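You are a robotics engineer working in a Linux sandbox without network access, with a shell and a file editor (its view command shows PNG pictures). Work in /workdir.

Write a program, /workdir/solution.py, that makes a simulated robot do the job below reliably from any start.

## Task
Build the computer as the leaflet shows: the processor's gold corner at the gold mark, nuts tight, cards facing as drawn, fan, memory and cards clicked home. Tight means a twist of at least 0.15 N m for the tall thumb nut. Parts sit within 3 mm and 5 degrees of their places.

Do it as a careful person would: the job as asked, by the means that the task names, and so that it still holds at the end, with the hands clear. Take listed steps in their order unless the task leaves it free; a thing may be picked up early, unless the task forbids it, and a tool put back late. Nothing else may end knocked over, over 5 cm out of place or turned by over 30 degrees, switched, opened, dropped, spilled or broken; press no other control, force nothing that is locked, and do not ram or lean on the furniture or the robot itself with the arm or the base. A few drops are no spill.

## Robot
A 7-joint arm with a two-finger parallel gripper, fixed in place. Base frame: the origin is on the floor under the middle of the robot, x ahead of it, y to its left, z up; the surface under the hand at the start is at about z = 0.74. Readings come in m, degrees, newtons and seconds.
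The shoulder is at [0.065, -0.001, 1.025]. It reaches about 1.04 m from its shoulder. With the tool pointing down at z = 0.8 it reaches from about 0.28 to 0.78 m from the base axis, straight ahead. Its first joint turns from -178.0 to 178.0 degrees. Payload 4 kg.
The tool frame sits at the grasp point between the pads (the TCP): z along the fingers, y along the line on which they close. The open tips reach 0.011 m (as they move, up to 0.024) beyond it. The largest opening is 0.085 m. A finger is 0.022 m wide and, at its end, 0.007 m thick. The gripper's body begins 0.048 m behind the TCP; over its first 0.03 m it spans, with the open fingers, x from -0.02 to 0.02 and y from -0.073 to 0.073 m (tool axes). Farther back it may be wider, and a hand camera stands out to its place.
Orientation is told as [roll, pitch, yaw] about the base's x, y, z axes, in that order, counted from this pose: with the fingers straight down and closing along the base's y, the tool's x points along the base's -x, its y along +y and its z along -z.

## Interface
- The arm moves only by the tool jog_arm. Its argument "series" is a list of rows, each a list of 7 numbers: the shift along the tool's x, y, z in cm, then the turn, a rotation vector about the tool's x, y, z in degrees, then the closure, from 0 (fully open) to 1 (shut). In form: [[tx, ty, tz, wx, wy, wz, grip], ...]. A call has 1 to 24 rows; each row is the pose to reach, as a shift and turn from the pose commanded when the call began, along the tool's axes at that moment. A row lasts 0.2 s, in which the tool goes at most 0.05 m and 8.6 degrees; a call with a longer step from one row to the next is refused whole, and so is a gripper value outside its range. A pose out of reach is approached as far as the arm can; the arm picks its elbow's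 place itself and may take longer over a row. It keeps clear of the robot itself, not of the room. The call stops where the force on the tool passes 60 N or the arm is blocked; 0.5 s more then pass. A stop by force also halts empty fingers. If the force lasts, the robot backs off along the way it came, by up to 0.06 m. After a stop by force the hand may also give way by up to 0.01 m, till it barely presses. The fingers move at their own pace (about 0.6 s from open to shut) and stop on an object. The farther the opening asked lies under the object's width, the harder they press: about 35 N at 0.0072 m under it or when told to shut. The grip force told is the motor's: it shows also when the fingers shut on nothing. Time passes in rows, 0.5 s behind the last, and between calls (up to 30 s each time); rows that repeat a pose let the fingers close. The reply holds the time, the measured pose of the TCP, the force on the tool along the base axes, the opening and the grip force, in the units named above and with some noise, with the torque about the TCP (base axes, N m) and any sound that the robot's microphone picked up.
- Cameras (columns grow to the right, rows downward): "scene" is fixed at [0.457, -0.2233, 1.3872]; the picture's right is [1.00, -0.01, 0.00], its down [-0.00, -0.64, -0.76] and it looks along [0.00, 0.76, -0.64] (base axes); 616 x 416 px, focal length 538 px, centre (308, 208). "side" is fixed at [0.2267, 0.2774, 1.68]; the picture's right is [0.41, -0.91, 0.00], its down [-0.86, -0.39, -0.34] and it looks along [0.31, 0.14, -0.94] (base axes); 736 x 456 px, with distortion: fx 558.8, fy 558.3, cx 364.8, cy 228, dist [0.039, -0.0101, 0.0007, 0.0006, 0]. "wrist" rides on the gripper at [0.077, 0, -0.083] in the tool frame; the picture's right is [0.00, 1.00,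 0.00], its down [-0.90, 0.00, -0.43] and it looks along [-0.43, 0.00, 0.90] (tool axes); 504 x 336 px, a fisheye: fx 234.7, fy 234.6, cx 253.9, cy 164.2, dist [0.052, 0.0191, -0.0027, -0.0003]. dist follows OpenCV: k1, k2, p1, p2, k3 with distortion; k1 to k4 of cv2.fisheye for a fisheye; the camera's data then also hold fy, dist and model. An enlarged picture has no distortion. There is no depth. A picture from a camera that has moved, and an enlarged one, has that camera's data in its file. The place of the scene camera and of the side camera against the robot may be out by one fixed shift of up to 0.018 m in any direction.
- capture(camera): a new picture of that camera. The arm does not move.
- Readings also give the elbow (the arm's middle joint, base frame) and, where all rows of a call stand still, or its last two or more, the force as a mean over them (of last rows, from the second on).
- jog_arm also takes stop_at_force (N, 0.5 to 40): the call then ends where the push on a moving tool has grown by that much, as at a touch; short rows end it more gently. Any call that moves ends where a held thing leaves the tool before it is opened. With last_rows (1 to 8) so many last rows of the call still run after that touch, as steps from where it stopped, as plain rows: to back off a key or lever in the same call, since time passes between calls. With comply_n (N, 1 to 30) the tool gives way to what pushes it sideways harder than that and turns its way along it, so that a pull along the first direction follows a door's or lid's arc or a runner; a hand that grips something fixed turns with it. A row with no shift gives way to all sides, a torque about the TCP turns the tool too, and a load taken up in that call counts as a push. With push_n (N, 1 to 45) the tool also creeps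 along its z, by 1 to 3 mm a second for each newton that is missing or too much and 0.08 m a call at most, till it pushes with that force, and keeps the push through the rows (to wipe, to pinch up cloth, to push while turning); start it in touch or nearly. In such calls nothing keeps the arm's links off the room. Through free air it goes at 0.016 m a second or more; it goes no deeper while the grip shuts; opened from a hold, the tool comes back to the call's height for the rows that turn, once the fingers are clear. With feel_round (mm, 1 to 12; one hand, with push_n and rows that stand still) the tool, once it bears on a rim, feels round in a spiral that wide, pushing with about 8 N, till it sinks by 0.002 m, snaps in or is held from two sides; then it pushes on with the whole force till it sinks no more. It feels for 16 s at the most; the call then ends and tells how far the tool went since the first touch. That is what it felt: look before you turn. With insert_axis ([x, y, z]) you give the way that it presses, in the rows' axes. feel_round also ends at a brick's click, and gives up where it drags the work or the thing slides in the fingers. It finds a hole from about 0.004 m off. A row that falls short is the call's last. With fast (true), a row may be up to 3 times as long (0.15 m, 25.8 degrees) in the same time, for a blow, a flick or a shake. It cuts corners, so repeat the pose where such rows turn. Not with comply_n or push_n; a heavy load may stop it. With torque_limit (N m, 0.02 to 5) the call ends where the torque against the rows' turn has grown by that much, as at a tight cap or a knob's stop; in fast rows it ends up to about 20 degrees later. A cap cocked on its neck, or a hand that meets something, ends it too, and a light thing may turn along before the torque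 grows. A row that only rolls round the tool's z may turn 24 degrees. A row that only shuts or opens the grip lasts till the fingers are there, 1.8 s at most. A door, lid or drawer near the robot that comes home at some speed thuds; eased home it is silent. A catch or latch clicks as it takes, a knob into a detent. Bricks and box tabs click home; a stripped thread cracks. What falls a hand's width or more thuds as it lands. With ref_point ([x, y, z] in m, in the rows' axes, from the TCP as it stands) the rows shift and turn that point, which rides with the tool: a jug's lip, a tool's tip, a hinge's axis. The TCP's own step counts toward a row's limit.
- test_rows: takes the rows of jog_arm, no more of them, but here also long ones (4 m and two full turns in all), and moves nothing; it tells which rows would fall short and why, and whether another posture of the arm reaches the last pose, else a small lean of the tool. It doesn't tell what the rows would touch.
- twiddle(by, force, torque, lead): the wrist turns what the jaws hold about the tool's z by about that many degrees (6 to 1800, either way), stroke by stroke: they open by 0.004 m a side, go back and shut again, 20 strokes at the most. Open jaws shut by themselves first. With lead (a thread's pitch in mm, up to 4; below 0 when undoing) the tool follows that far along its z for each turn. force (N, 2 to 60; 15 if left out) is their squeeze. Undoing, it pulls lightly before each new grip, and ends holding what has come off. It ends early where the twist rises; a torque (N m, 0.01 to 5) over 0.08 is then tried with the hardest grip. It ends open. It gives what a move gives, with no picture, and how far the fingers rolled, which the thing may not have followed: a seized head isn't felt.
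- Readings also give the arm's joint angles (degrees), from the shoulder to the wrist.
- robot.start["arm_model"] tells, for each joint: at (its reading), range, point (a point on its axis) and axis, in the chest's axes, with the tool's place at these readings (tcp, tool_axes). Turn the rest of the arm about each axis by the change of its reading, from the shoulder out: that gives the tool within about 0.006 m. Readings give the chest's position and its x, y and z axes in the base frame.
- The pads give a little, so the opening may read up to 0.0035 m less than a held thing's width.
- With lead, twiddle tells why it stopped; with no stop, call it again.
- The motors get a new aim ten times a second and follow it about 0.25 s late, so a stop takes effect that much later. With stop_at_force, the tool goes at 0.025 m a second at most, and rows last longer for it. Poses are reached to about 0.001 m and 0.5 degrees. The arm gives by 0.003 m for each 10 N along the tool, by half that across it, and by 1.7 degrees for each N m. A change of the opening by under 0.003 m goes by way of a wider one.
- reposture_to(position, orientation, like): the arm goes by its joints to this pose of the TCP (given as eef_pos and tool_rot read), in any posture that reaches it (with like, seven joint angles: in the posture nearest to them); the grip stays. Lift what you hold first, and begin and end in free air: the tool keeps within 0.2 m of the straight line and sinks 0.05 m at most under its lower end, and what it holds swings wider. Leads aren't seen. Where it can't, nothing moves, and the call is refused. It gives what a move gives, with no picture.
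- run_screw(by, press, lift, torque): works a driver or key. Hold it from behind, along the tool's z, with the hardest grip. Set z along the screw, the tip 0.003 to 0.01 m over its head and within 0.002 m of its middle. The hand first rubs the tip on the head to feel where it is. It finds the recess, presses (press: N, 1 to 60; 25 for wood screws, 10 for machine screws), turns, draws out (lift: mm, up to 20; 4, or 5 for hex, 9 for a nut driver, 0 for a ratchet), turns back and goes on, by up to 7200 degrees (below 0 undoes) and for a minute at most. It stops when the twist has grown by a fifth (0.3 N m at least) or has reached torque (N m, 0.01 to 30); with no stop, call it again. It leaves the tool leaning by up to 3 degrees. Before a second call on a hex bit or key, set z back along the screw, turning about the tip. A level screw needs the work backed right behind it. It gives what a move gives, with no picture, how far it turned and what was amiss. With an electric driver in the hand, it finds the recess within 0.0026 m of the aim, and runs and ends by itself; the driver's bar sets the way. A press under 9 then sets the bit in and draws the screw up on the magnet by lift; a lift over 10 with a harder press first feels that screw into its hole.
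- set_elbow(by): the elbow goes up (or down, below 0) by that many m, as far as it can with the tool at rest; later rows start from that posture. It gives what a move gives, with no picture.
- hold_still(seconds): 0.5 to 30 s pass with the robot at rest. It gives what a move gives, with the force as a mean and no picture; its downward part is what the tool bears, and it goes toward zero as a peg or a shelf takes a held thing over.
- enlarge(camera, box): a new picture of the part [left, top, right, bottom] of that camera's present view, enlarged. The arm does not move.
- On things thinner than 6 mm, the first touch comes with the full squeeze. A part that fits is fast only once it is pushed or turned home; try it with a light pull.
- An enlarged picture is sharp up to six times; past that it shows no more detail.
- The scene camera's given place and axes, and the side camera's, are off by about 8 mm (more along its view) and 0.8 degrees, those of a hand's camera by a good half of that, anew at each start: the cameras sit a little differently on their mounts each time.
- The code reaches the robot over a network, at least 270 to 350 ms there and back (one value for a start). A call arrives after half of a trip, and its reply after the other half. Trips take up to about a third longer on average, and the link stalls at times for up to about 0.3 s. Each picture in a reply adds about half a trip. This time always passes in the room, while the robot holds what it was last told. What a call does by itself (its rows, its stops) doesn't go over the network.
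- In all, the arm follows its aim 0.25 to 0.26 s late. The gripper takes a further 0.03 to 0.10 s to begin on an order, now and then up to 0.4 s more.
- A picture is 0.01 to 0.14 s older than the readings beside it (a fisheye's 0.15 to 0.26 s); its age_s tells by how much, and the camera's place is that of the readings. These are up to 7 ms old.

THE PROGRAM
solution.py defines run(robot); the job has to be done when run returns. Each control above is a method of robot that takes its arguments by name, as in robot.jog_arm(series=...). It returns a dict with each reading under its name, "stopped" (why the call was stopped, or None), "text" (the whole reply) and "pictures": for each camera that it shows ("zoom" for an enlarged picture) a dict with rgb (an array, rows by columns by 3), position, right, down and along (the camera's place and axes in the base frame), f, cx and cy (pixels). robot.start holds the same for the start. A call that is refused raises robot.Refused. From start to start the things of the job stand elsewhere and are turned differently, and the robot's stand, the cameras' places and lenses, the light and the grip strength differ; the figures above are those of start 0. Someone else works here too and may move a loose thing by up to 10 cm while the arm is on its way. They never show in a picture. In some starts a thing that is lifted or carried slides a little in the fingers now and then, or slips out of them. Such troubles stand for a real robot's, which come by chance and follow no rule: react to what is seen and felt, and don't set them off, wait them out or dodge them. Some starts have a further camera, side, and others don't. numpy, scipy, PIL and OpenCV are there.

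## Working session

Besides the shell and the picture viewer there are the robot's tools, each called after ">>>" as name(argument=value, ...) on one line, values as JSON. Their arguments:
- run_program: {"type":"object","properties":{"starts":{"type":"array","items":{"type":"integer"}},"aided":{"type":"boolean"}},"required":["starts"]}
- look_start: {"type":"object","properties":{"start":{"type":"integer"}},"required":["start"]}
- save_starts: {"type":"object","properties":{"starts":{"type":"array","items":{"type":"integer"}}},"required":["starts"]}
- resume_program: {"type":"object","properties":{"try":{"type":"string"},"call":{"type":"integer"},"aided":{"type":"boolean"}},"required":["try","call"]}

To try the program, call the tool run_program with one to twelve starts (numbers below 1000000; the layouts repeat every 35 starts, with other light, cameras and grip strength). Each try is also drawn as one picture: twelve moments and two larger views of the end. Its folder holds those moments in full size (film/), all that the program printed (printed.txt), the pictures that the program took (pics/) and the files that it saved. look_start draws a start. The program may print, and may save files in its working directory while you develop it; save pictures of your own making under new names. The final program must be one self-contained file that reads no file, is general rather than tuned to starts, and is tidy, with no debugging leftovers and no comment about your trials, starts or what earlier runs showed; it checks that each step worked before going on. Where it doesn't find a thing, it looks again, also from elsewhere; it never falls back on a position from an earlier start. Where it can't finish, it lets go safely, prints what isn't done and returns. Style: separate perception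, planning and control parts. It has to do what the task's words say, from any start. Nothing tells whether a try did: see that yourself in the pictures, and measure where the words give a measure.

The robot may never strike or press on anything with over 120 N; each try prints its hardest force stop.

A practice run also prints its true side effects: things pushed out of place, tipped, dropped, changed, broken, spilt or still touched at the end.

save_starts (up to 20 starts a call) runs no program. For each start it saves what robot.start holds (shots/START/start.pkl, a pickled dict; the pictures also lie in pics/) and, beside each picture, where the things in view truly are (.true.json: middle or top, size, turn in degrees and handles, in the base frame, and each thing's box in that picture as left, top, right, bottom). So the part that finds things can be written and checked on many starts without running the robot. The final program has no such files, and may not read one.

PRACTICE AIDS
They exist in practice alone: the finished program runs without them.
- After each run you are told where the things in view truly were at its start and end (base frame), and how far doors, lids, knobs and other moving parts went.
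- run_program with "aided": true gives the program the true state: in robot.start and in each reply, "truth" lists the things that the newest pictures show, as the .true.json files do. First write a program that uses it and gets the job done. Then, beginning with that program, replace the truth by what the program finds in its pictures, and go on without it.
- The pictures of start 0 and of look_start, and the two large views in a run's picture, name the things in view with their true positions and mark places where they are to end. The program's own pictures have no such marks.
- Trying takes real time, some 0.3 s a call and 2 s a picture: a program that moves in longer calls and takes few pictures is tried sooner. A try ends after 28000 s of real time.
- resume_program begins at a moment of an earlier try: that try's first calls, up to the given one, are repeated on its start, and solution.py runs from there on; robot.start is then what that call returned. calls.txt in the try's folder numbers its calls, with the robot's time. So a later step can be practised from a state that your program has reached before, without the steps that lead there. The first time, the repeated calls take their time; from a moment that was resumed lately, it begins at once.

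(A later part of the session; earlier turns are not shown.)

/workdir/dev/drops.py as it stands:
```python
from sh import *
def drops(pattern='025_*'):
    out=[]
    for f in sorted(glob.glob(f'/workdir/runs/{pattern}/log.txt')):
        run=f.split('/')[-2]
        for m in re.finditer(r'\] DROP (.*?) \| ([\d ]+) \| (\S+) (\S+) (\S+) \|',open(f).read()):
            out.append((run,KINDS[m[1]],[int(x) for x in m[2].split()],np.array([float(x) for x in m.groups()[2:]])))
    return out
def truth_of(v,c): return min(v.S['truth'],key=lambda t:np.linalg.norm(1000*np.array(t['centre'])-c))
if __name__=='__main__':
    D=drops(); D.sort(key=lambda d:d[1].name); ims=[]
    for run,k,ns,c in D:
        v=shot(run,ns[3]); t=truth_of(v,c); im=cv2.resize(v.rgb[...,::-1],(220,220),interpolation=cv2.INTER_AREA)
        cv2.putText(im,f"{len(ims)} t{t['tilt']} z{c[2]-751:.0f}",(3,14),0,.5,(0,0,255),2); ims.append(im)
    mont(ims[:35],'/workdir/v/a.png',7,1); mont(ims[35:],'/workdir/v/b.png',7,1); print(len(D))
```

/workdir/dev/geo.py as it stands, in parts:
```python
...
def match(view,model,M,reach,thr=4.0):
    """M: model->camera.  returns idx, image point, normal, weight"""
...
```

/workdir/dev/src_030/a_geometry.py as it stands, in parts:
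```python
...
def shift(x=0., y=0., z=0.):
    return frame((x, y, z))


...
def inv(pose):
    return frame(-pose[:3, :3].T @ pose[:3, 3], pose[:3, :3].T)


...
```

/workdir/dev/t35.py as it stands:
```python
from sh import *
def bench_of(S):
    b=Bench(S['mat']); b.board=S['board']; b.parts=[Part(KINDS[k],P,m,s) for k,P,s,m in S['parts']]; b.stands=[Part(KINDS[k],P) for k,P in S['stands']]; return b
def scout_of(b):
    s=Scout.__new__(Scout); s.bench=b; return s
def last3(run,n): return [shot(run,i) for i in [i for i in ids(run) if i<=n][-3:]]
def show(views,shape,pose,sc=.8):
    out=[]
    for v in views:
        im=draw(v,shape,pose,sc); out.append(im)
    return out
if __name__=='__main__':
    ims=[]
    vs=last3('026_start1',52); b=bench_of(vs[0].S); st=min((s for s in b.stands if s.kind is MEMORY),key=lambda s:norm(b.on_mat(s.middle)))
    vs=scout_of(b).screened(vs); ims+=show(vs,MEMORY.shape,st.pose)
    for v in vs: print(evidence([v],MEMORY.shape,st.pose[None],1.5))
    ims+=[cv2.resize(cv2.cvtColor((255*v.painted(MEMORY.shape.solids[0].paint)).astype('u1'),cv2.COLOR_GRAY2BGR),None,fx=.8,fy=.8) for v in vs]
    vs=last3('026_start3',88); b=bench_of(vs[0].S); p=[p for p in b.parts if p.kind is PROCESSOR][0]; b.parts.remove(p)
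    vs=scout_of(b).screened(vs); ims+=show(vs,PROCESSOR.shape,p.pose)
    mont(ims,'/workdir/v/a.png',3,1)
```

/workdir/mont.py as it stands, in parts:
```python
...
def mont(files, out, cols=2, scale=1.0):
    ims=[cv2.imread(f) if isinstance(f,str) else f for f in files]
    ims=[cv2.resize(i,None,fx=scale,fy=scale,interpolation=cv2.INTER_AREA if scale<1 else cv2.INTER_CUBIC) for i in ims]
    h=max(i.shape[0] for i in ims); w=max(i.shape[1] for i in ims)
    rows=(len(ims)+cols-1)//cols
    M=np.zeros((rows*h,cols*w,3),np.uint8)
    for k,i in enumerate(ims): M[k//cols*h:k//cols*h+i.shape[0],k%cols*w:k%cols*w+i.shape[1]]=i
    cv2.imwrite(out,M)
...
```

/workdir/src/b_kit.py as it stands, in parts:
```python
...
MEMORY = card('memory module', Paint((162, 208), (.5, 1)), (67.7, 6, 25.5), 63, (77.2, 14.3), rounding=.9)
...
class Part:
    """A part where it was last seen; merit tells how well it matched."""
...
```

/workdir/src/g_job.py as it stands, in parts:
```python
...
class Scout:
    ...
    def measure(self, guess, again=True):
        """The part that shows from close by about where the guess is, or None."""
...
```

```bash
cd /workdir; python - <<'E'
import glob,re,numpy as np
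R=[]
for f in sorted(glob.glob('runs/03[01]_*/log.txt')+glob.glob('runs/028_*/log.txt')):
    for l in open(f):
        m=re.match(r'\[(\d+) \d+s\] twiddle \[(.*?)\] ([\d.]+) ([\d.]+) (.*)',l)
        if m:
            v=np.array(m[2].split(),float); R.append((np.hypot(*v[:2]),v[2],float(m[4]),m[5][:70],f[5:17],m[1]))
R.sort(reverse=True); print(len(R))
for r in R[:12]: print('%.1f %.1f %.0f'%r[:3],*r[3:])
R.sort(key=lambda r:r[1])
for r in R[:8]: print('%.1f %.1f %.0f'%r[:3],*r[3:])
import collections; print(collections.Counter(re.sub(r'[\d.]+','#',r[3]) for r in R))
print(np.percentile([r[2] for r in R if 'None' not in r[3]],[0,5,25,50,75,95,100]))
E
cut -c1-190 runs/031_start186/log.txt | grep -v "ease\|survey\|twiddle" | sed -n '176,300p' | grep -v "tap\|pressed"
```

```text
304
8.9 -5.9 418 the twist at the wrist rose to the torque asked for 031_start186 326
2.3 3.3 930 None 028_start156 390
2.0 -0.3 309 the twist at the wrist rose to the torque asked for 028_start156 396
1.9 2.7 930 None 031_start191 154
1.8 2.9 930 None 031_start185 132
1.7 0.3 660 None 028_start143 197
1.6 3.1 920 None 031_start191 157
1.4 4.2 910 None 031_start188 127
1.4 0.0 316 the twist at the wrist rose to the torque asked for 031_start191 160
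1.4 -1.4 920 None 028_start156 393
1.4 0.9 920 None 031_start188 130
1.3 2.6 940 None 031_start193 120
8.9 -5.9 418 the twist at the wrist rose to the torque asked for 031_start186 326
0.6 -3.2 920 None 028_start151 279
0.3 -3.2 565 the twist at the wrist rose to the torque asked for 028_start143 219
0.9 -2.7 920 None 028_start145 234
0.4 -2.6 920 None 028_start156 593
0.2 -2.6 910 None 028_start140 128
0.2 -2.5 920 None 028_start169 158
0.7 -2.3 920 None 028_start151 158
Counter({'None': 205, 'the twist at the wrist rose to the torque asked for': 95, 'it turns too hard, or the strokes slip, at about # N m': 4})
[  2.  290.  326.  341.  371.  437.6 567. ]
[701 2332s] SETBACK the fan does not go into its place
[716 2364s] measure fan 0.73 [-0.3  0.3  1.5] 0.84 54.25
[716 2364s] plan 0 lean 0.84 0.00 to [ 4.2 37.8] 0.00 area 156.00
[719 2371s] hover [-0.1 -0.  -0. ] 0.60 0.54
[721 2377s] grip [-1.4 -0.1 -0.5 -0.1  0.5  0. ] [-1.3 -0.  -0.7 -0.1  0.5  0. ] 49.80 32.40 [-0.1  0.1 -0.1]
[726 2385s] board [ 0.6  1.6 -1.2] 0.73
[729 2397s]   heard snap
[744 2424s] board [ 1.2  0.3 -0.6] 0.97
[744 2424s] confirm fan [-0.7  0.1 -0.1] 0.75 0.74
[744 2424s] == memory module
[750 2436s] measure memory module 0.76 [-0.5 -0.3  0.2] 0.41 1.72
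[750 2436s] plan 0 lean 0.00 0.00 to [-58.8  44. ] 0.00 area 337.50
[753 2445s] hover [-0.   0.1  0. ] 0.96 0.84
[755 2451s] grip [ 0.2 -0.3  0.3  0.2 -0.2 -0.1] [ 1.3 -0.5 -0.6  0.1 -0.1 -0.1] 5.80 31.20 [0.4 0.1 0.2]
[760 2461s] board [ 0.5 -0.  -0. ] 0.99
[763 2472s]   heard snap
[777 2498s] board [-0.4 -0.1 -0. ] 0.98
[777 2498s] confirm memory module [-0.2  0.2 -0.4] 0.15 0.70
[777 2498s] == memory module
[783 2512s] measure memory module 0.75 [-0.5 -0.2  0.3] 0.83 1.78
[783 2512s] plan 0 lean 0.00 0.00 to [-82.6  45.6] 0.00 area 337.50
[786 2520s] hover [0.5 0.1 0. ] 0.95 0.86
[788 2526s] grip [ 0.5 -1.5  1.7  0.1 -0.1  0.1] [ 0.6 -0.6  1.3 -0.4  0.3  0.1] 6.20 30.90 [ 0.6  0.3 -0.2]
[791 2533s]   stopped jog_arm stopped in row 9: the held thing left the tool; the commanded pose is now the measured one
[791 2533s] SETBACK the part slipped out of the fingers
[799 2550s] seek memory module [124.1  58.8] 0.69 54.96
[805 2564s] measure memory module 0.68 [-0.3 -0.3 -0.2] 55.13 -5.70
[805 2564s] plan 1 lean 15.14 40.00 to [181.7  64.6] 0.00 area 44.00
[808 2576s] hover [ 0.1  0.2 -0.2] 0.63 0.71
[810 2582s] grip [ 0.4  0.3  0.5 -0.3  0.  -0.1] [ 0.1  0.3 -0.4 -0.2  0.2 -0.2] 68.00 32.80 [-1.7 -0.1  0.5]
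[869 2715s] SETBACK the memory module does not go into its place
[885 2755s] board [-0.1  0.   0. ] 0.99
[891 2767s] measure memory module 0.72 [-0.3  0.4 -1.8] 54.97 -5.32
[891 2767s] plan 1 lean 9.97 45.00 to [181.7  64.6] 0.00 area 55.50
[894 2779s] hover [ 0.1  0.1 -0.2] 0.85 0.80
[896 2784s] grip [-0.7 -0.6  0.2 -0.1  0.2  0.1] [-0.6 -0.9 -0.6 -0.1  0.2 -0.1] 67.90 32.80 [0.2 0.5 0.1]
[955 2914s] SETBACK the memory module does not go into its place
[971 2954s] measure memory module 0.69 [-0.1  0.6 -2.4] 54.71 -5.54
[971 2954s] plan 1 lean 9.73 45.00 to [181.7  64.6] 0.00 area 25.00
[975 2974s] hover [ 0.   0.1 -0.2] 0.85 0.79
[977 2979s] grip [-0.1  0.7  0.3 -0.   0.  -0.1] [-0.1  0.7 -0.1  0.   0.  -0. ] 68.20 32.70 [-0.1  0.1  0.1]
[1036 3112s] SETBACK the memory module does not go into its place
[1052 3150s] board [-0.1  0.2  0. ] 0.99
[1058 3162s] measure memory module 0.67 [-0.2  0.8 -1.8] 53.32 -5.23
[1058 3162s] plan 1 lean 13.32 40.00 to [181.7  64.6] 0.00 area 49.50
[1061 3174s] hover [-0.1  0.  -0.1] 0.84 0.79
[1063 3179s] grip [-0.3 -0.6  2.3  0.   0.   0.2] [ 0.2  0.   0.7  0.1  0.1 -0.3] 68.40 32.90 [-0.6 -0.2  1.7]
```

```bash
cd /workdir; awk '/== fan/,/== memory/' runs/031_start192/log.txt | grep -v ease | cut -c1-170; grep -h "tap" runs/031_start1{82,83,84,85,87,88,89,90,91,93}/log.txt | grep -v "tap \[0 0\]" | cut -c1-120 | head -30
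```

```text
[249 1257s] == fan
[255 1270s] measure fan 0.65 [ 0.1 -0.2 -0.9] 2.34 -0.94
[255 1270s] plan 1 lean 0.00 0.00 to [ 0.6 32.1] 0.00 area 156.00
[258 1280s] hover [0.3 0.1 0. ] 0.46 0.59
[260 1285s] grip [-1.3 -0.3  0.5 -0.1  0.  -0.2] [-1.1 -0.3  0.2 -0.1  0.1  0.2] 49.90 28.30 [-0.1 -0.1  0.2]
[265 1295s] board [0.1 0.2 0. ] 1.00
[267 1302s] tap [0 0] [-0.2 -1.9  3.6 -0.4  0.3  0. ] [ 0.6 -0.3  0. ]
[268 1306s] pressed [-1.4 -1.7 21.9]
[276 1320s] tap [2.5 0. ] [ 2.2 -0.   3.5 -0.2  0.1 -0.1] [ 0.2 -0.2  0.1]
[277 1325s] pressed [-1.4 -1.8 22.2]
[285 1340s] tap [-2.5  0. ] [-2.8  0.3  3.5  0.2  0.1 -0. ] [ 0.5 -0.7  1.2]
[286 1345s] pressed [-2.2 -1.1 21.9]
[294 1361s] tap [0 2] [ 0.2  1.2  0.  -0.1 -0.   0.3] [ 0.3 -0.3  1.5]
[295 1366s] pressed [-1.3 -1.5 22.4]
[304 1383s] tap [ 0 -2] [-0.8 -2.4  0.9 -0.1  0.3 -0.4] [ 0.  -0.2  0.7]
[305 1388s] pressed [-2.  -1.8 22.3]
[313 1404s] tap [5 0] [ 4.2  0.   2.8 -0.   0.2  0.2] [-0.7 -0.7 -0.7]
[314 1409s] pressed [-1.2 -1.7 21.8]
[322 1426s] tap [-5  0] [-5.1  0.6  1.  -0.1  0.1 -0. ] [-0.5  0.2 -0.4]
[323 1431s] pressed [-1.7 -1.5 21.9]
[330 1443s] SETBACK the fan does not go into its place
[337 1463s] tap [0 0] [ 0.4 -0.5 -3.7  0.1 -0.1 -0. ] [ 1.  -0.2  0. ]
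[346 1485s] measure fan 0.65 [-0.5 -0.6  2.7] 1.72 -1.00
[346 1485s] plan 1 lean 0.00 0.00 to [ 0.7 32.3] 0.00 area 156.00
[349 1495s] hover [ 0.6  0.1 -0. ] 0.45 0.60
[351 1500s] grip [ 0.8  0.5  0.6 -0.1 -0.   0. ] [ 0.8  0.5  0.1 -0.1 -0.   0. ] 50.30 27.50 [0.2 0.1 0.1]
[356 1510s] board [ 0.1 -0.   0. ] 0.98
[358 1517s] tap [0 0] [ 0.   0.6  2.  -0.1  0.3 -0.2] [-0.5  0.2  0.4]
[359 1521s]   heard snap
[359 1521s] pressed [-2.2 -1.6 22. ]
[374 1548s] board [-0.1 -0.2 -0. ] 0.90
[374 1548s] confirm fan [ 0.2  0.8 -1.3] 1.27 0.66
[374 1548s] == memory module
[659 2174s] == fan
[665 2187s] board [-0.3  0.2  0. ] 0.94
[665 2187s] confirm fan [ 0.2  1.  -0.3] 1.23 0.69
[665 2187s] == memory module
[122 300s] tap [1.4 0. ] [ 1.8 -0.4  7.4 -0.2 -0.2 -0.1] [0.5 0.6 0.4]
[125 306s] tap [0.7 1.2] [ 0.4  0.8  7.4  0.1  0.3 -0.1] [ 0.5 -0.6  0.7]
[128 313s] tap [-0.7  1.2] [-0.7  1.4  7.5 -0.2 -0.2 -0.1] [-0.5  0.2  0.8]
[131 319s] tap [-1.4  0. ] [-0.4 -0.7  5.2  0.2 -0.1  0.2] [ 0.2 -2.4  1.3]
[95 232s] tap [1.4 0. ] [ 1.6 -0.9 10.2 -0.1 -0.   0. ] [ 0.2 -0.1 -1. ]
[95 241s] tap [1.4 0. ] [ 0.4  0.2  3.6 -0.2  0.  -0.2] [ 1.1 -1.6 -2.3]
[98 248s] tap [0.7 1.2] [ 0.7  0.9  7.5  0.4 -0.1  0.1] [ 1.1 -1.  -2.1]
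[101 254s] tap [-0.7  1.2] [-0.4  1.1 11.4 -0.3 -0.2  0.1] [ 1.9  0.7 -3.2]
[135 330s] tap [1.4 0. ] [ 3.1 -0.   7.3  0.   0.1  0.2] [-0.4  0.1 -0.4]
[138 337s] tap [0.7 1.2] [-0.   0.1  5.  -0.4 -0.1  0.1] [ 0.7 -1.2 -0.1]
[175 578s] tap [1.4 0. ] [ 0.4 -0.1  5.  -0.  -0.  -0.2] [-1.9  0.9  0.9]
[212 819s] tap [1.4 0. ] [ 0.8 -0.   5.  -0.   0.3  0. ] [-3.1  1.2  0.2]
[498 1813s] tap [1.4 0. ] [ 1.5 -0.8  4.9 -0.1  0.1 -0.3] [ 0.7 -0.8  1.4]
[501 1820s] tap [0.7 1.2] [ 0.6  1.2  3.  -0.1 -0.   0.3] [1.2 0.1 0.9]
[504 1828s] tap [-0.7  1.2] [-0.2  1.1 -0.  -0.1  0.1 -0.2] [ 0.2 -0.2  1.4]
[190 769s] tap [1.4 0. ] [ 1.3 -0.2  7.9  0.1  0.4 -0.3] [-0.1 -0.3  0.2]
[193 775s] tap [0.7 1.2] [ 0.3  1.   7.8 -0.2 -0.1  0.1] [-1.  -0.2 -0.4]
[196 781s] tap [-0.7  1.2] [-0.6  1.2  8.1 -0.  -0.1  0.1] [0.1 0.9 1. ]
[199 786s] tap [-1.4  0. ] [-2.  -0.3 10.3  0.3  0.2  0.1] [ 1.5 -0.3  0.7]
[205 799s] tap [0.7 1.2] [-0.2  0.3  7.8 -0.2 -0.1 -0.4] [-0.1 -0.8  0.6]
[506 1804s] tap [2.5 0. ] [ 2.2 -0.1  2.6 -0.1 -0.   0.2] [-0.2  0.   0.3]
[515 1825s] tap [-2.5  0. ] [-2.5  0.3  0.8 -0.1  0.1 -0.1] [-0.2  0.   0. ]
```

```bash
cd /workdir; for r in runs/031_* runs/028_*; do echo -n "${r:14} "; grep -h "confirm heat" $r/log.txt | head -1 | cut -d' ' -f6-12 | tr '\n' ' ' | cut -c1-32 | tr '\n' ' '; awk '/== fan/,/== memory/' $r/log.txt | grep -v ease | grep "tap\|confirm fan\|heard snap" | head -4 | sed -E 's/^\[[0-9]+ [0-9]+s\] +//; s/\] \[[^]]*\]$/]/; s/ +/ /g' | tr '\n' '|' | cut -c1-170; echo; done; awk '/\[810 /,/\[885 /' runs/031_start186/log.txt | cut -c1-130
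```

```text
182 [-0.2  0.6  0.4] 0.21 0.69  tap [0 0] [-0. -0.3 1.5 0.2 -0. 0.1]|heard snap|confirm fan [ 0.8 0.1 -1.2] 4.18 0.69|

183 [ 0.6 -0.7  0.5] 0.44 0.69  tap [0 0] [-0.1 0.4 2.1 -0.1 0.2 0.1]|heard snap|confirm fan [-0.6 0.8 -0.1] 0.38 0.71|

184 [-0.1 -0.3  0.5] 0.36 0.68  heard snap|tap [0 0] [-1. -0.5 0.3 0. -0.2 0. ]|confirm fan [-0.3 0.1 0.1] 0.21 0.70|confirm fan [-0.1 -0.1 0. ] 0.15 0.71|

185 [0.1 0.6 0.2] 0.16 0.73  heard snap|tap [0 0] [ 0.1 0.8 0.2 -0. 0.2 0.1]|confirm fan [ 0.6 0.3 -0.4] 0.36 0.72|confirm fan [ 0.7 0.3 -0.4] 0.53 0.73|

186 [0.3 0.6 0.5] 0.24 0.68  tap [0 0] [-0.2 0.2 18.5 0.2 0. -0.1]|tap [2.5 0. ] [ 3.2 -0.3 1.5 0.1 0. 0.2]|tap [-2.5 0. ] [-2.2 0.8 14.6 0.2 -0.1 -0.2]|tap [0 2] [ 0.4 1.9 7.8 -0.3 -0.1 -0.1]|

187 [ 0.5 -0.8  0.3] 0.18 0.69  tap [0 0] [-0.1 -0.5 1.4 -0.1 -0.2 -0.2]|heard snap|confirm fan [-0.7 -0.6 0.1] 0.27 0.73|

188 [ 0.6 -0.1  0.3] 0.51 0.71  tap [0 0] [-0.3 0.3 1.3 0.3 -0. -0. ]|heard snap|confirm fan [ 0.1 0.8 -0.9] 1.67 0.72|

189 [0.8 0.9 0.4] 0.21 0.71  tap [0 0] [-0.1 0.9 1.2 -0. -0. -0.2]|heard snap|confirm fan [-0.9 0.6 -0.3] 0.53 0.71|confirm fan [-0.8 0.5 -0.3] 0.91 0.72|

190 [0.2 0.1 0.2] 0.32 0.65  heard snap|tap [0 0] [ 0.1 -0.3 0.1 -0. -0.2 -0. ]|confirm fan [-0. 0. -0.4] 1.22 0.71|confirm fan [-0.2 -0.1 -0.1] 0.44 0.72|

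191 [-0.2  0.6  0.5] 0.40 0.61  tap [0 0] [ 0. -0.1 1.3 -0.3 0.1 0.3]|heard snap|confirm fan [ 0.1 -0.7 0.2] 0.66 0.69|

192 [ 0.2  1.  -0.1] 0.17  tap [0 0] [-0.2 -1.9 3.6 -0.4 0.3 0. ]|tap [2.5 0. ] [ 2.2 -0. 3.5 -0.2 0.1 -0.1]|tap [-2.5 0. ] [-2.8 0.3 3.5 0.2 0.1 -0. ]|tap [0 2] [ 0.2 1.2 0. -0.1 -0. 0.3]|

193 [0.4 0.4 0.1] 0.21 0.71  heard snap|tap [0 0] [ 0.2 -0.4 0.2 -0. -0.4 -0.2]|confirm fan [-0.4 -0.4 -1.4] 2.92 0.71|confirm fan [-0.3 -0.4 -0.2] 0.60 0.72|

140 [0.8 0.6 0.3] 0.20 0.65  tap [0 0] [-0.1 0.1 2.4 0. -0.2 0.2]|heard snap|confirm fan [-0.7 -0.6 -0.6] 1.32 0.68|

143 [-0.3  0.   0.5] 0.30  heard snap|tap [0 0] [-0.1 0.2 0.4 -0. 0. -0.1]|confirm fan [-0.3 0.1 -0.3] 0.60 0.72|

145 [-0.4 -0.8  0.6] 0.34 0.73  tap [0 0] [-0.4 -0.7 2.3 0.3 -0.1 -0.2]|heard snap|confirm fan [-0.7 0.4 0.2] 0.38 0.69|

147 [-0.8 -0.5  0.2] 0.13 0.72  tap [0 0] [-0.3 0.1 1.2 -0.1 0.1 -0. ]|heard snap|confirm fan [-0.5 1. -0.5] 1.15 0.72|

151 [-0.1  0.1  0.1] 0.29 0.66  heard snap|tap [0 0] [-0.2 0.3 0.2 0. 0.3 -0.2]|confirm fan [ 0.2 -0.1 1. ] 0.81 0.72|

156 [-0.8  0.   0. ]  tap [0 0] [ 0.2 -0.1 1.5 0.1 0.3 -0. ]|heard snap|confirm fan [-0.1 -0.9 -0.2] 0.44 0.71|

163 [-0.9  0.1  0.1] 0.05 0.70  tap [0 0] [ 0.2 -0.1 5.2 -0.2 0.2 -0.1]|heard snap|confirm fan [ 1. 0. -0.8] 0.73 0.72|

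164 [ 0.2 -0.1  0.4] 0.46 0.71  heard snap|tap [0 0] [ 0. 0.4 0.1 0. -0. -0.1]|confirm fan [-0.1 0.2 -0.3] 0.04 0.69|

166 [ 0.  -0.3  0.6] 0.16  heard snap|tap [0 0] [ 0.2 0.8 0.2 -0.1 0. -0.1]|confirm fan [-0.2 0.2 -0. ] 0.66 0.70|

167 [-0.7 -0.3  0.4] 0.47 0.71  tap [0 0] [ 0.1 -0.6 1.5 0. 0. -0.4]|heard snap|confirm fan [ 0.2 -0.8 -0.2] 0.36 0.71|

169 [0.7 0.7 0.1] 0.30 0.65  tap [0 0] [ 0.1 -0.1 1.4 0.1 -0.1 -0.2]|heard snap|confirm fan [ 0.6 0.7 -0.7] 1.73 0.73|

173 tap [0 0] [-0. -0.6 -5.9 -0.2 -0.2 -0.1]|tap [2.5 0. ] [ 1.3 1.2 -5.2 0.1 0. 0. ]|tap [-2.5 0. ] [-2.8 0. -5.7 0.1 0. 0. ]|tap [0 2] [ 0.8 1.7 -4.7 0.2 -0.3 0. ]|

[810 2582s] grip [ 0.4  0.3  0.5 -0.3  0.  -0.1] [ 0.1  0.3 -0.4 -0.2  0.2 -0.2] 68.00 32.80 [-1.7 -0.1  0.5]
[817 2602s] tap [0 0] [-0.3 -0.9  2.9 -0.1  0.2  0. ] [-0.1  0.4  0.4]
[820 2608s] tap [1.4 0. ] [ 0.6  0.6  5.1  0.1 -0.2 -0.1] [ 0.  -0.5  0.2]
[823 2614s] tap [0.7 1.2] [ 1.5  1.3  5.1  0.1 -0.2 -0.1] [ 0.5 -0.2  1.7]
[826 2620s] tap [-0.7  1.2] [-0.6  0.5  4.8 -0.1  0.2 -0.1] [0.4 0.6 0.5]
[829 2627s] tap [-1.4  0. ] [-1.4 -0.9  4.1  0.3  0.1 -0.1] [-0.8 -0.5  0.4]
[832 2633s] tap [-0.7 -1.2] [-0.5 -0.6  3.4 -0.2 -0.2  0. ] [-0.6  0.5 -0.1]
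[835 2640s] tap [ 0.7 -1.2] [ 0.8 -1.   2.7  0.2  0.1 -0. ] [ 0.2 -0.1  0. ]
[838 2647s] tap [2.7 0. ] [ 1.7  0.   4.2 -0.1 -0.2  0. ] [0.  0.6 1.4]
[841 2653s] tap [1.1 2.5] [ 1.6  2.2  5.3  0.2 -0.  -0.1] [-0.9 -0.7  0.1]
[844 2660s] tap [-1.8  2. ] [-2.1  2.5  5.3 -0.1 -0.2  0. ] [ 1.3 -0.4  0.5]
[847 2666s] tap [-2.6 -0.8] [-2.6 -1.2  4.8 -0.   0.3  0.3] [ 0.1  0.6 -0.4]
[850 2673s] tap [-0.4 -2.7] [-0.  -1.4  3.3  0.3 -0.2 -0.2] [ 0.6 -0.9  0. ]
[853 2680s] tap [ 2.3 -1.5] [ 2.1 -1.9  4.3 -0.  -0.2  0. ] [ 1.3 -0.5  1.1]
[856 2687s] tap [2.3 1.5] [ 1.8  2.2  5.6  0.1  0.5 -0.1] [0.4 0.4 1.1]
[859 2693s] tap [-0.4  2.7] [-0.5  2.9  5.2 -0.1 -0.2  0. ] [ 0.3 -0.3  0.8]
[862 2700s] tap [-2.6  0.8] [-2.2  0.9  5.1 -0.1 -0.2  0. ] [-0.3 -0.7  0.7]
[865 2707s] tap [-1.8 -2. ] [-1.6 -2.   4.4  0.4  0.1 -0. ] [ 1.1 -0.2  0.1]
[868 2713s] tap [ 1.1 -2.5] [ 0.7 -3.7  5.1 -0.1 -0.2  0. ] [1.  0.7 0.4]
[869 2715s] SETBACK the memory module does not go into its place
[876 2736s] tap [0 0] [ 0.7 -2.   1.1  0.1  0.1  0.2] [-0.9  0.   0.7]
[885 2755s] board [-0.1  0.   0. ] 0.99
```

```bash
cd /workdir; awk '/\[896 /,/\[1121 /' runs/031_start186/log.txt | grep "tap" | sed -E 's/^\[([0-9]+) [0-9]+s\] tap \[[^]]*\] \[ *([^ ]+) +([^ ]+) +([^ ]+) .*/\2,\3:\4/' | tr '\n' ' '; cd dev; cat > t59.py <<'E'
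from t35 import *
vs=last3('031_start186',805); b=bench_of(vs[0].S); s=scout_of(b); s.views=lambda *a:vs; g_job.check=lambda p:None
g=Part(MEMORY,b.mat@shift(124,59,20))
p=s.measure(g,False); print(inv(b.mat)@p.pose)
mont(show(vs,MEMORY.shape,p.pose,1.),'/workdir/v/a.png',3,1)
E
python t59.py; ls ../runs/031_start186/film | head -20
```

```text
1.4,-0.2:3.9 0.8,-0.4:3.8 0.5,2.:5. 0.5,-0.3:3.8 -1.7,0.1:4.1 -1.,-0.7:3.7 0.8,-0.6:4.3 2.7,-1.2:4.9 1.4,2.5:4.9 -2.1,2.3:4.8 -1.3,-0.3:4. -1.1,-2.1:5.8 2.3,-1.4:5.3 2.5,0.8:4.6 -1.3,2.4:4.9 -2.8,1.3:5. -2.2,-2.6:5.3 1.7,-1.7:5.6 -0.8,-1.8:1.7 -0.,0.2:5.2 0.3,-0.1:5.2 0.7,0.9:5.3 -0.8,0.4:5.2 -1.7,0.4:5.2 0.2,-0.5:5.7 0.5,-0.8:5.6 2.2,0.4:5.2 1.1,2.2:5.5 -2.1,1.5:5. -2.7,-0.8:5. -0.4,-2.4:7.3 2.4,-0.5:5.3 2.3,1.1:5.2 0.1,3.6:5.3 -3.4,0.9:5. -1.7,-2.2:5.7 1.9,-1.5:6.7 0.2,-6.7:4. -0.3,0.3:4.3 0.8,0.4:4.3 0.9,0.7:4.5 -0.9,1.2:5.1 -1.3,0.4:4.9 -1.5,-1.5:6.8 0.7,-1.9:6.7 2.9,0.6:5. 1.3,1.6:5.9 -1.,2.:6.2 -2.6,-0.7:6.1 -0.4,-1.8:6.6 1.7,-2.3:6.8 2.7,1.5:5.3 -0.2,2.8:6.6 -2.9,0.:6.4 -2.,-1.1:6.2 2.7,-3.1:6.7 measure memory module 0.6866553005025632 [-0.4 -0.5  4.8] 55.25811995701095 -5.658298670654858
[[  0.   -0.6  -0.8 111.6]
 [  1.   -0.    0.   58.5]
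 [ -0.   -0.8   0.6  18.3]
 [  0.    0.    0.    1. ]]
00_0s.png
01_56s.png
02_146s.png
03_211s.png
04_333s.png
05_711s.png
06_1192s.png
07_1566s.png
08_1935s.png
09_2268s.png
10_2794s.png
11_3306s.png
```

View /workdir/v/a.png

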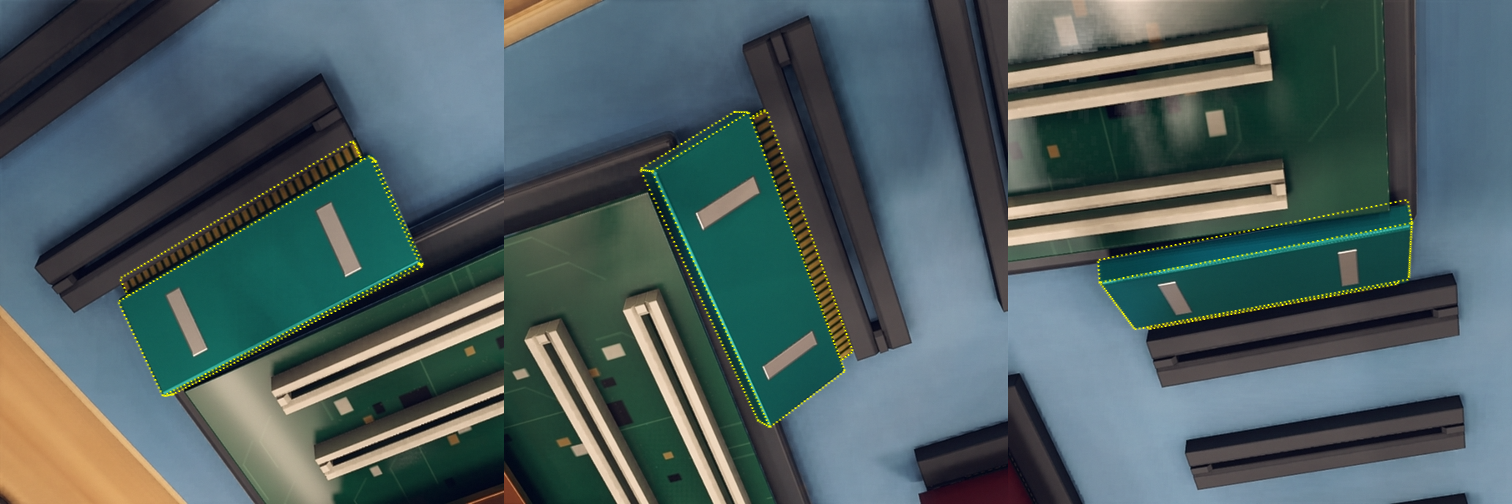

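View /workdir/runs/031_start186/film.png

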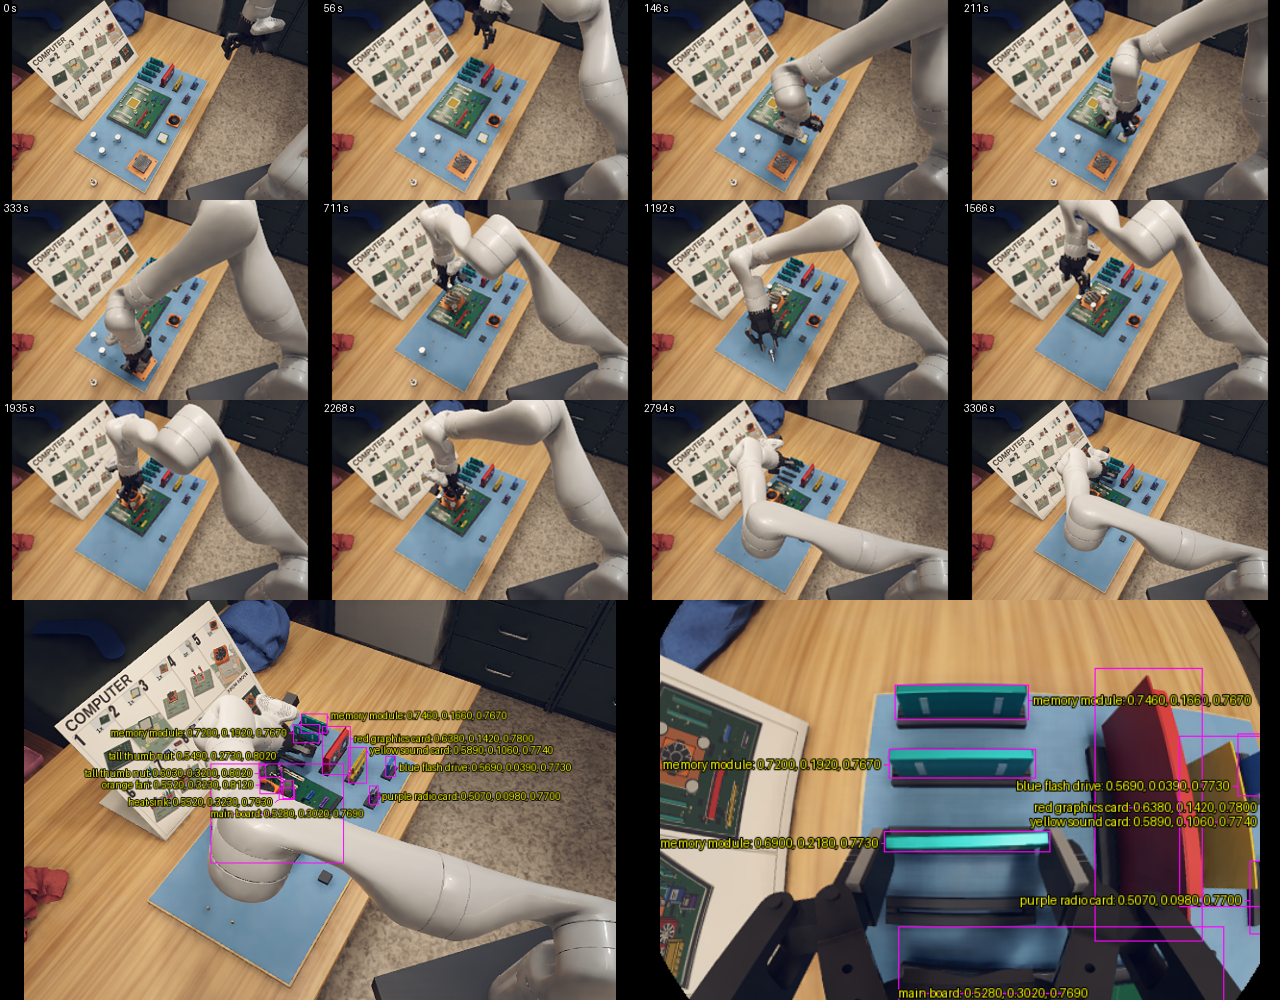

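```bash
cd /workdir; grep -rl "feel_round" --include=*.py . | head; grep -l "feel" runs/*/printed.txt 2>/dev/null | head; grep -rn "feel_round" --include=*.py . | cut -c1-230 | head -8; sed -n 1,60p dev/t23.py | head -50
```

```text
./dev/src_023/g_job.py
./dev/src_019/g_job.py
./dev/src_025/g_job.py
./runs/023_start108/solution.py
./runs/022_start70/solution.py
./runs/023_start105/solution.py
./runs/025_start8/solution.py
./runs/020_start11/solution.py
./runs/022_start5/solution.py
./runs/025_start1/solution.py
./dev/src_023/g_job.py:260:                self.push(force or 8, 4, feel_round=3)
./dev/src_019/g_job.py:242:                self.push(force or 8, 4, feel_round=3)
./dev/src_025/g_job.py:257:                self.push(force or 8, 4, feel_round=3)
./runs/023_start108/solution.py:1247:                self.push(force or 8, 4, feel_round=3)
./runs/022_start70/solution.py:1238:                self.push(force or 8, 4, feel_round=3)
./runs/023_start105/solution.py:1247:                self.push(force or 8, 4, feel_round=3)
./runs/025_start8/solution.py:1245:                self.push(force or 8, 4, feel_round=3)
./runs/025_start8/solution.py:1418:                    hand.push(8, 4, feel_round=4); note('feel', g[:3], gap(seat, arm.pose @ hand.load.held), arm.force, tail(arm))
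from sh import *
from drops import *
def rect(v,pose,u,w,o,hw,hh,s=5):
    a,b=np.meshgrid(np.arange(-hw*s,hw*s)/s,np.arange(-hh*s,hh*s)/s)
    P=apply(pose,np.array(o)+a[...,None]*np.array(u)+b[...,None]*np.array(w)); im=v.sample(v.project(P)).clip(0,255).astype('u1')[...,::-1].copy()
    for k in range(-60,61,10):
        for t in range(-60,61,10): cv2.circle(im,(int((hw+k)*s),int((hh+t)*s)),1,(0,0,255),-1)
    return im
D=drops(); D.sort(key=lambda d:d[1].name); ims=[]
def fit(i,fallen,fl=None):
    run,k,ns,c=D[i]; V=[shot(run,n) for n in ns[1::2]]; B=V[0].S['board']
    return V,recognise(V,k,c,fl or [c[2]-np.ptp(k.shape.corners[:,1 if fallen else 2])/2],6,2,fallen)
V,p=fit(31,False); p.pose=gold_corner(V,p.pose,11,17); ims.append(rect(V[1],p.pose,(1,0,0),(0,-1,0),(0,0,0),25,25,8))
V,p=fit(3,True); print(p.merit,tilt_of(p.pose),p.pose[2,1]); ims.append(rect(V[1],p.pose,(1,0,0),(0,0,-1),(0,4*np.sign(p.pose[2,1]),-20),25,25,8))
V,p=fit(9,False); ims.append(rect(V[1],p.pose,(1,0,0),(0,-1,0),(0,0,0),33,33,6))
for run,k in (('022_start35',YELLOW),('022_start37',PURPLE),('022_start70',RED),('022_start71',RED),('022_start36',YELLOW),('022_start40',PURPLE)):
    m=re.search(r'\[(\d+) \d+s\] flat.*(front|back) up',open(f'/workdir/runs/{run}/log.txt').read())
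    if not m or m[2]=='back': continue
    n=int(m[1]); V=[shot(run,n-2),shot(run,n)]; B=V[0].S['board']
    t=min((t for t in V[0].S['truth'] if t['name']==k.name),key=lambda t:np.linalg.norm(1000*np.array(t['centre'])-apply(B,[-195,-115,0]))); c=1000*np.array(t['centre'])
    p=recognise(V,k,c,[B[2,3]],6,2,True); ims.append(rect(V[0],p.pose,(1,0,0),(0,0,-1),(0,-4,-k.height/2),*{YELLOW:(50,33,4),PURPLE:(25,25,8),RED:(60,40,3.3)}[k]))
for run,n in (('023_start114',None),):
    for tag in ('red graphics','processor'):
        n=int(re.search(r'\[(\d+) \d+s\] hover',open(f'/workdir/runs/{run}/log.txt').read().split('== '+tag)[1])[1]); N=[x for x in ids(run) if x>n]
        v=shot(run,N[1] if tag[0]=='r' else N[2]); ims.append(cv2.resize(v.rgb[...,::-1],(400,400)))
mont(ims,'/workdir/v/a.png',4,1)
```

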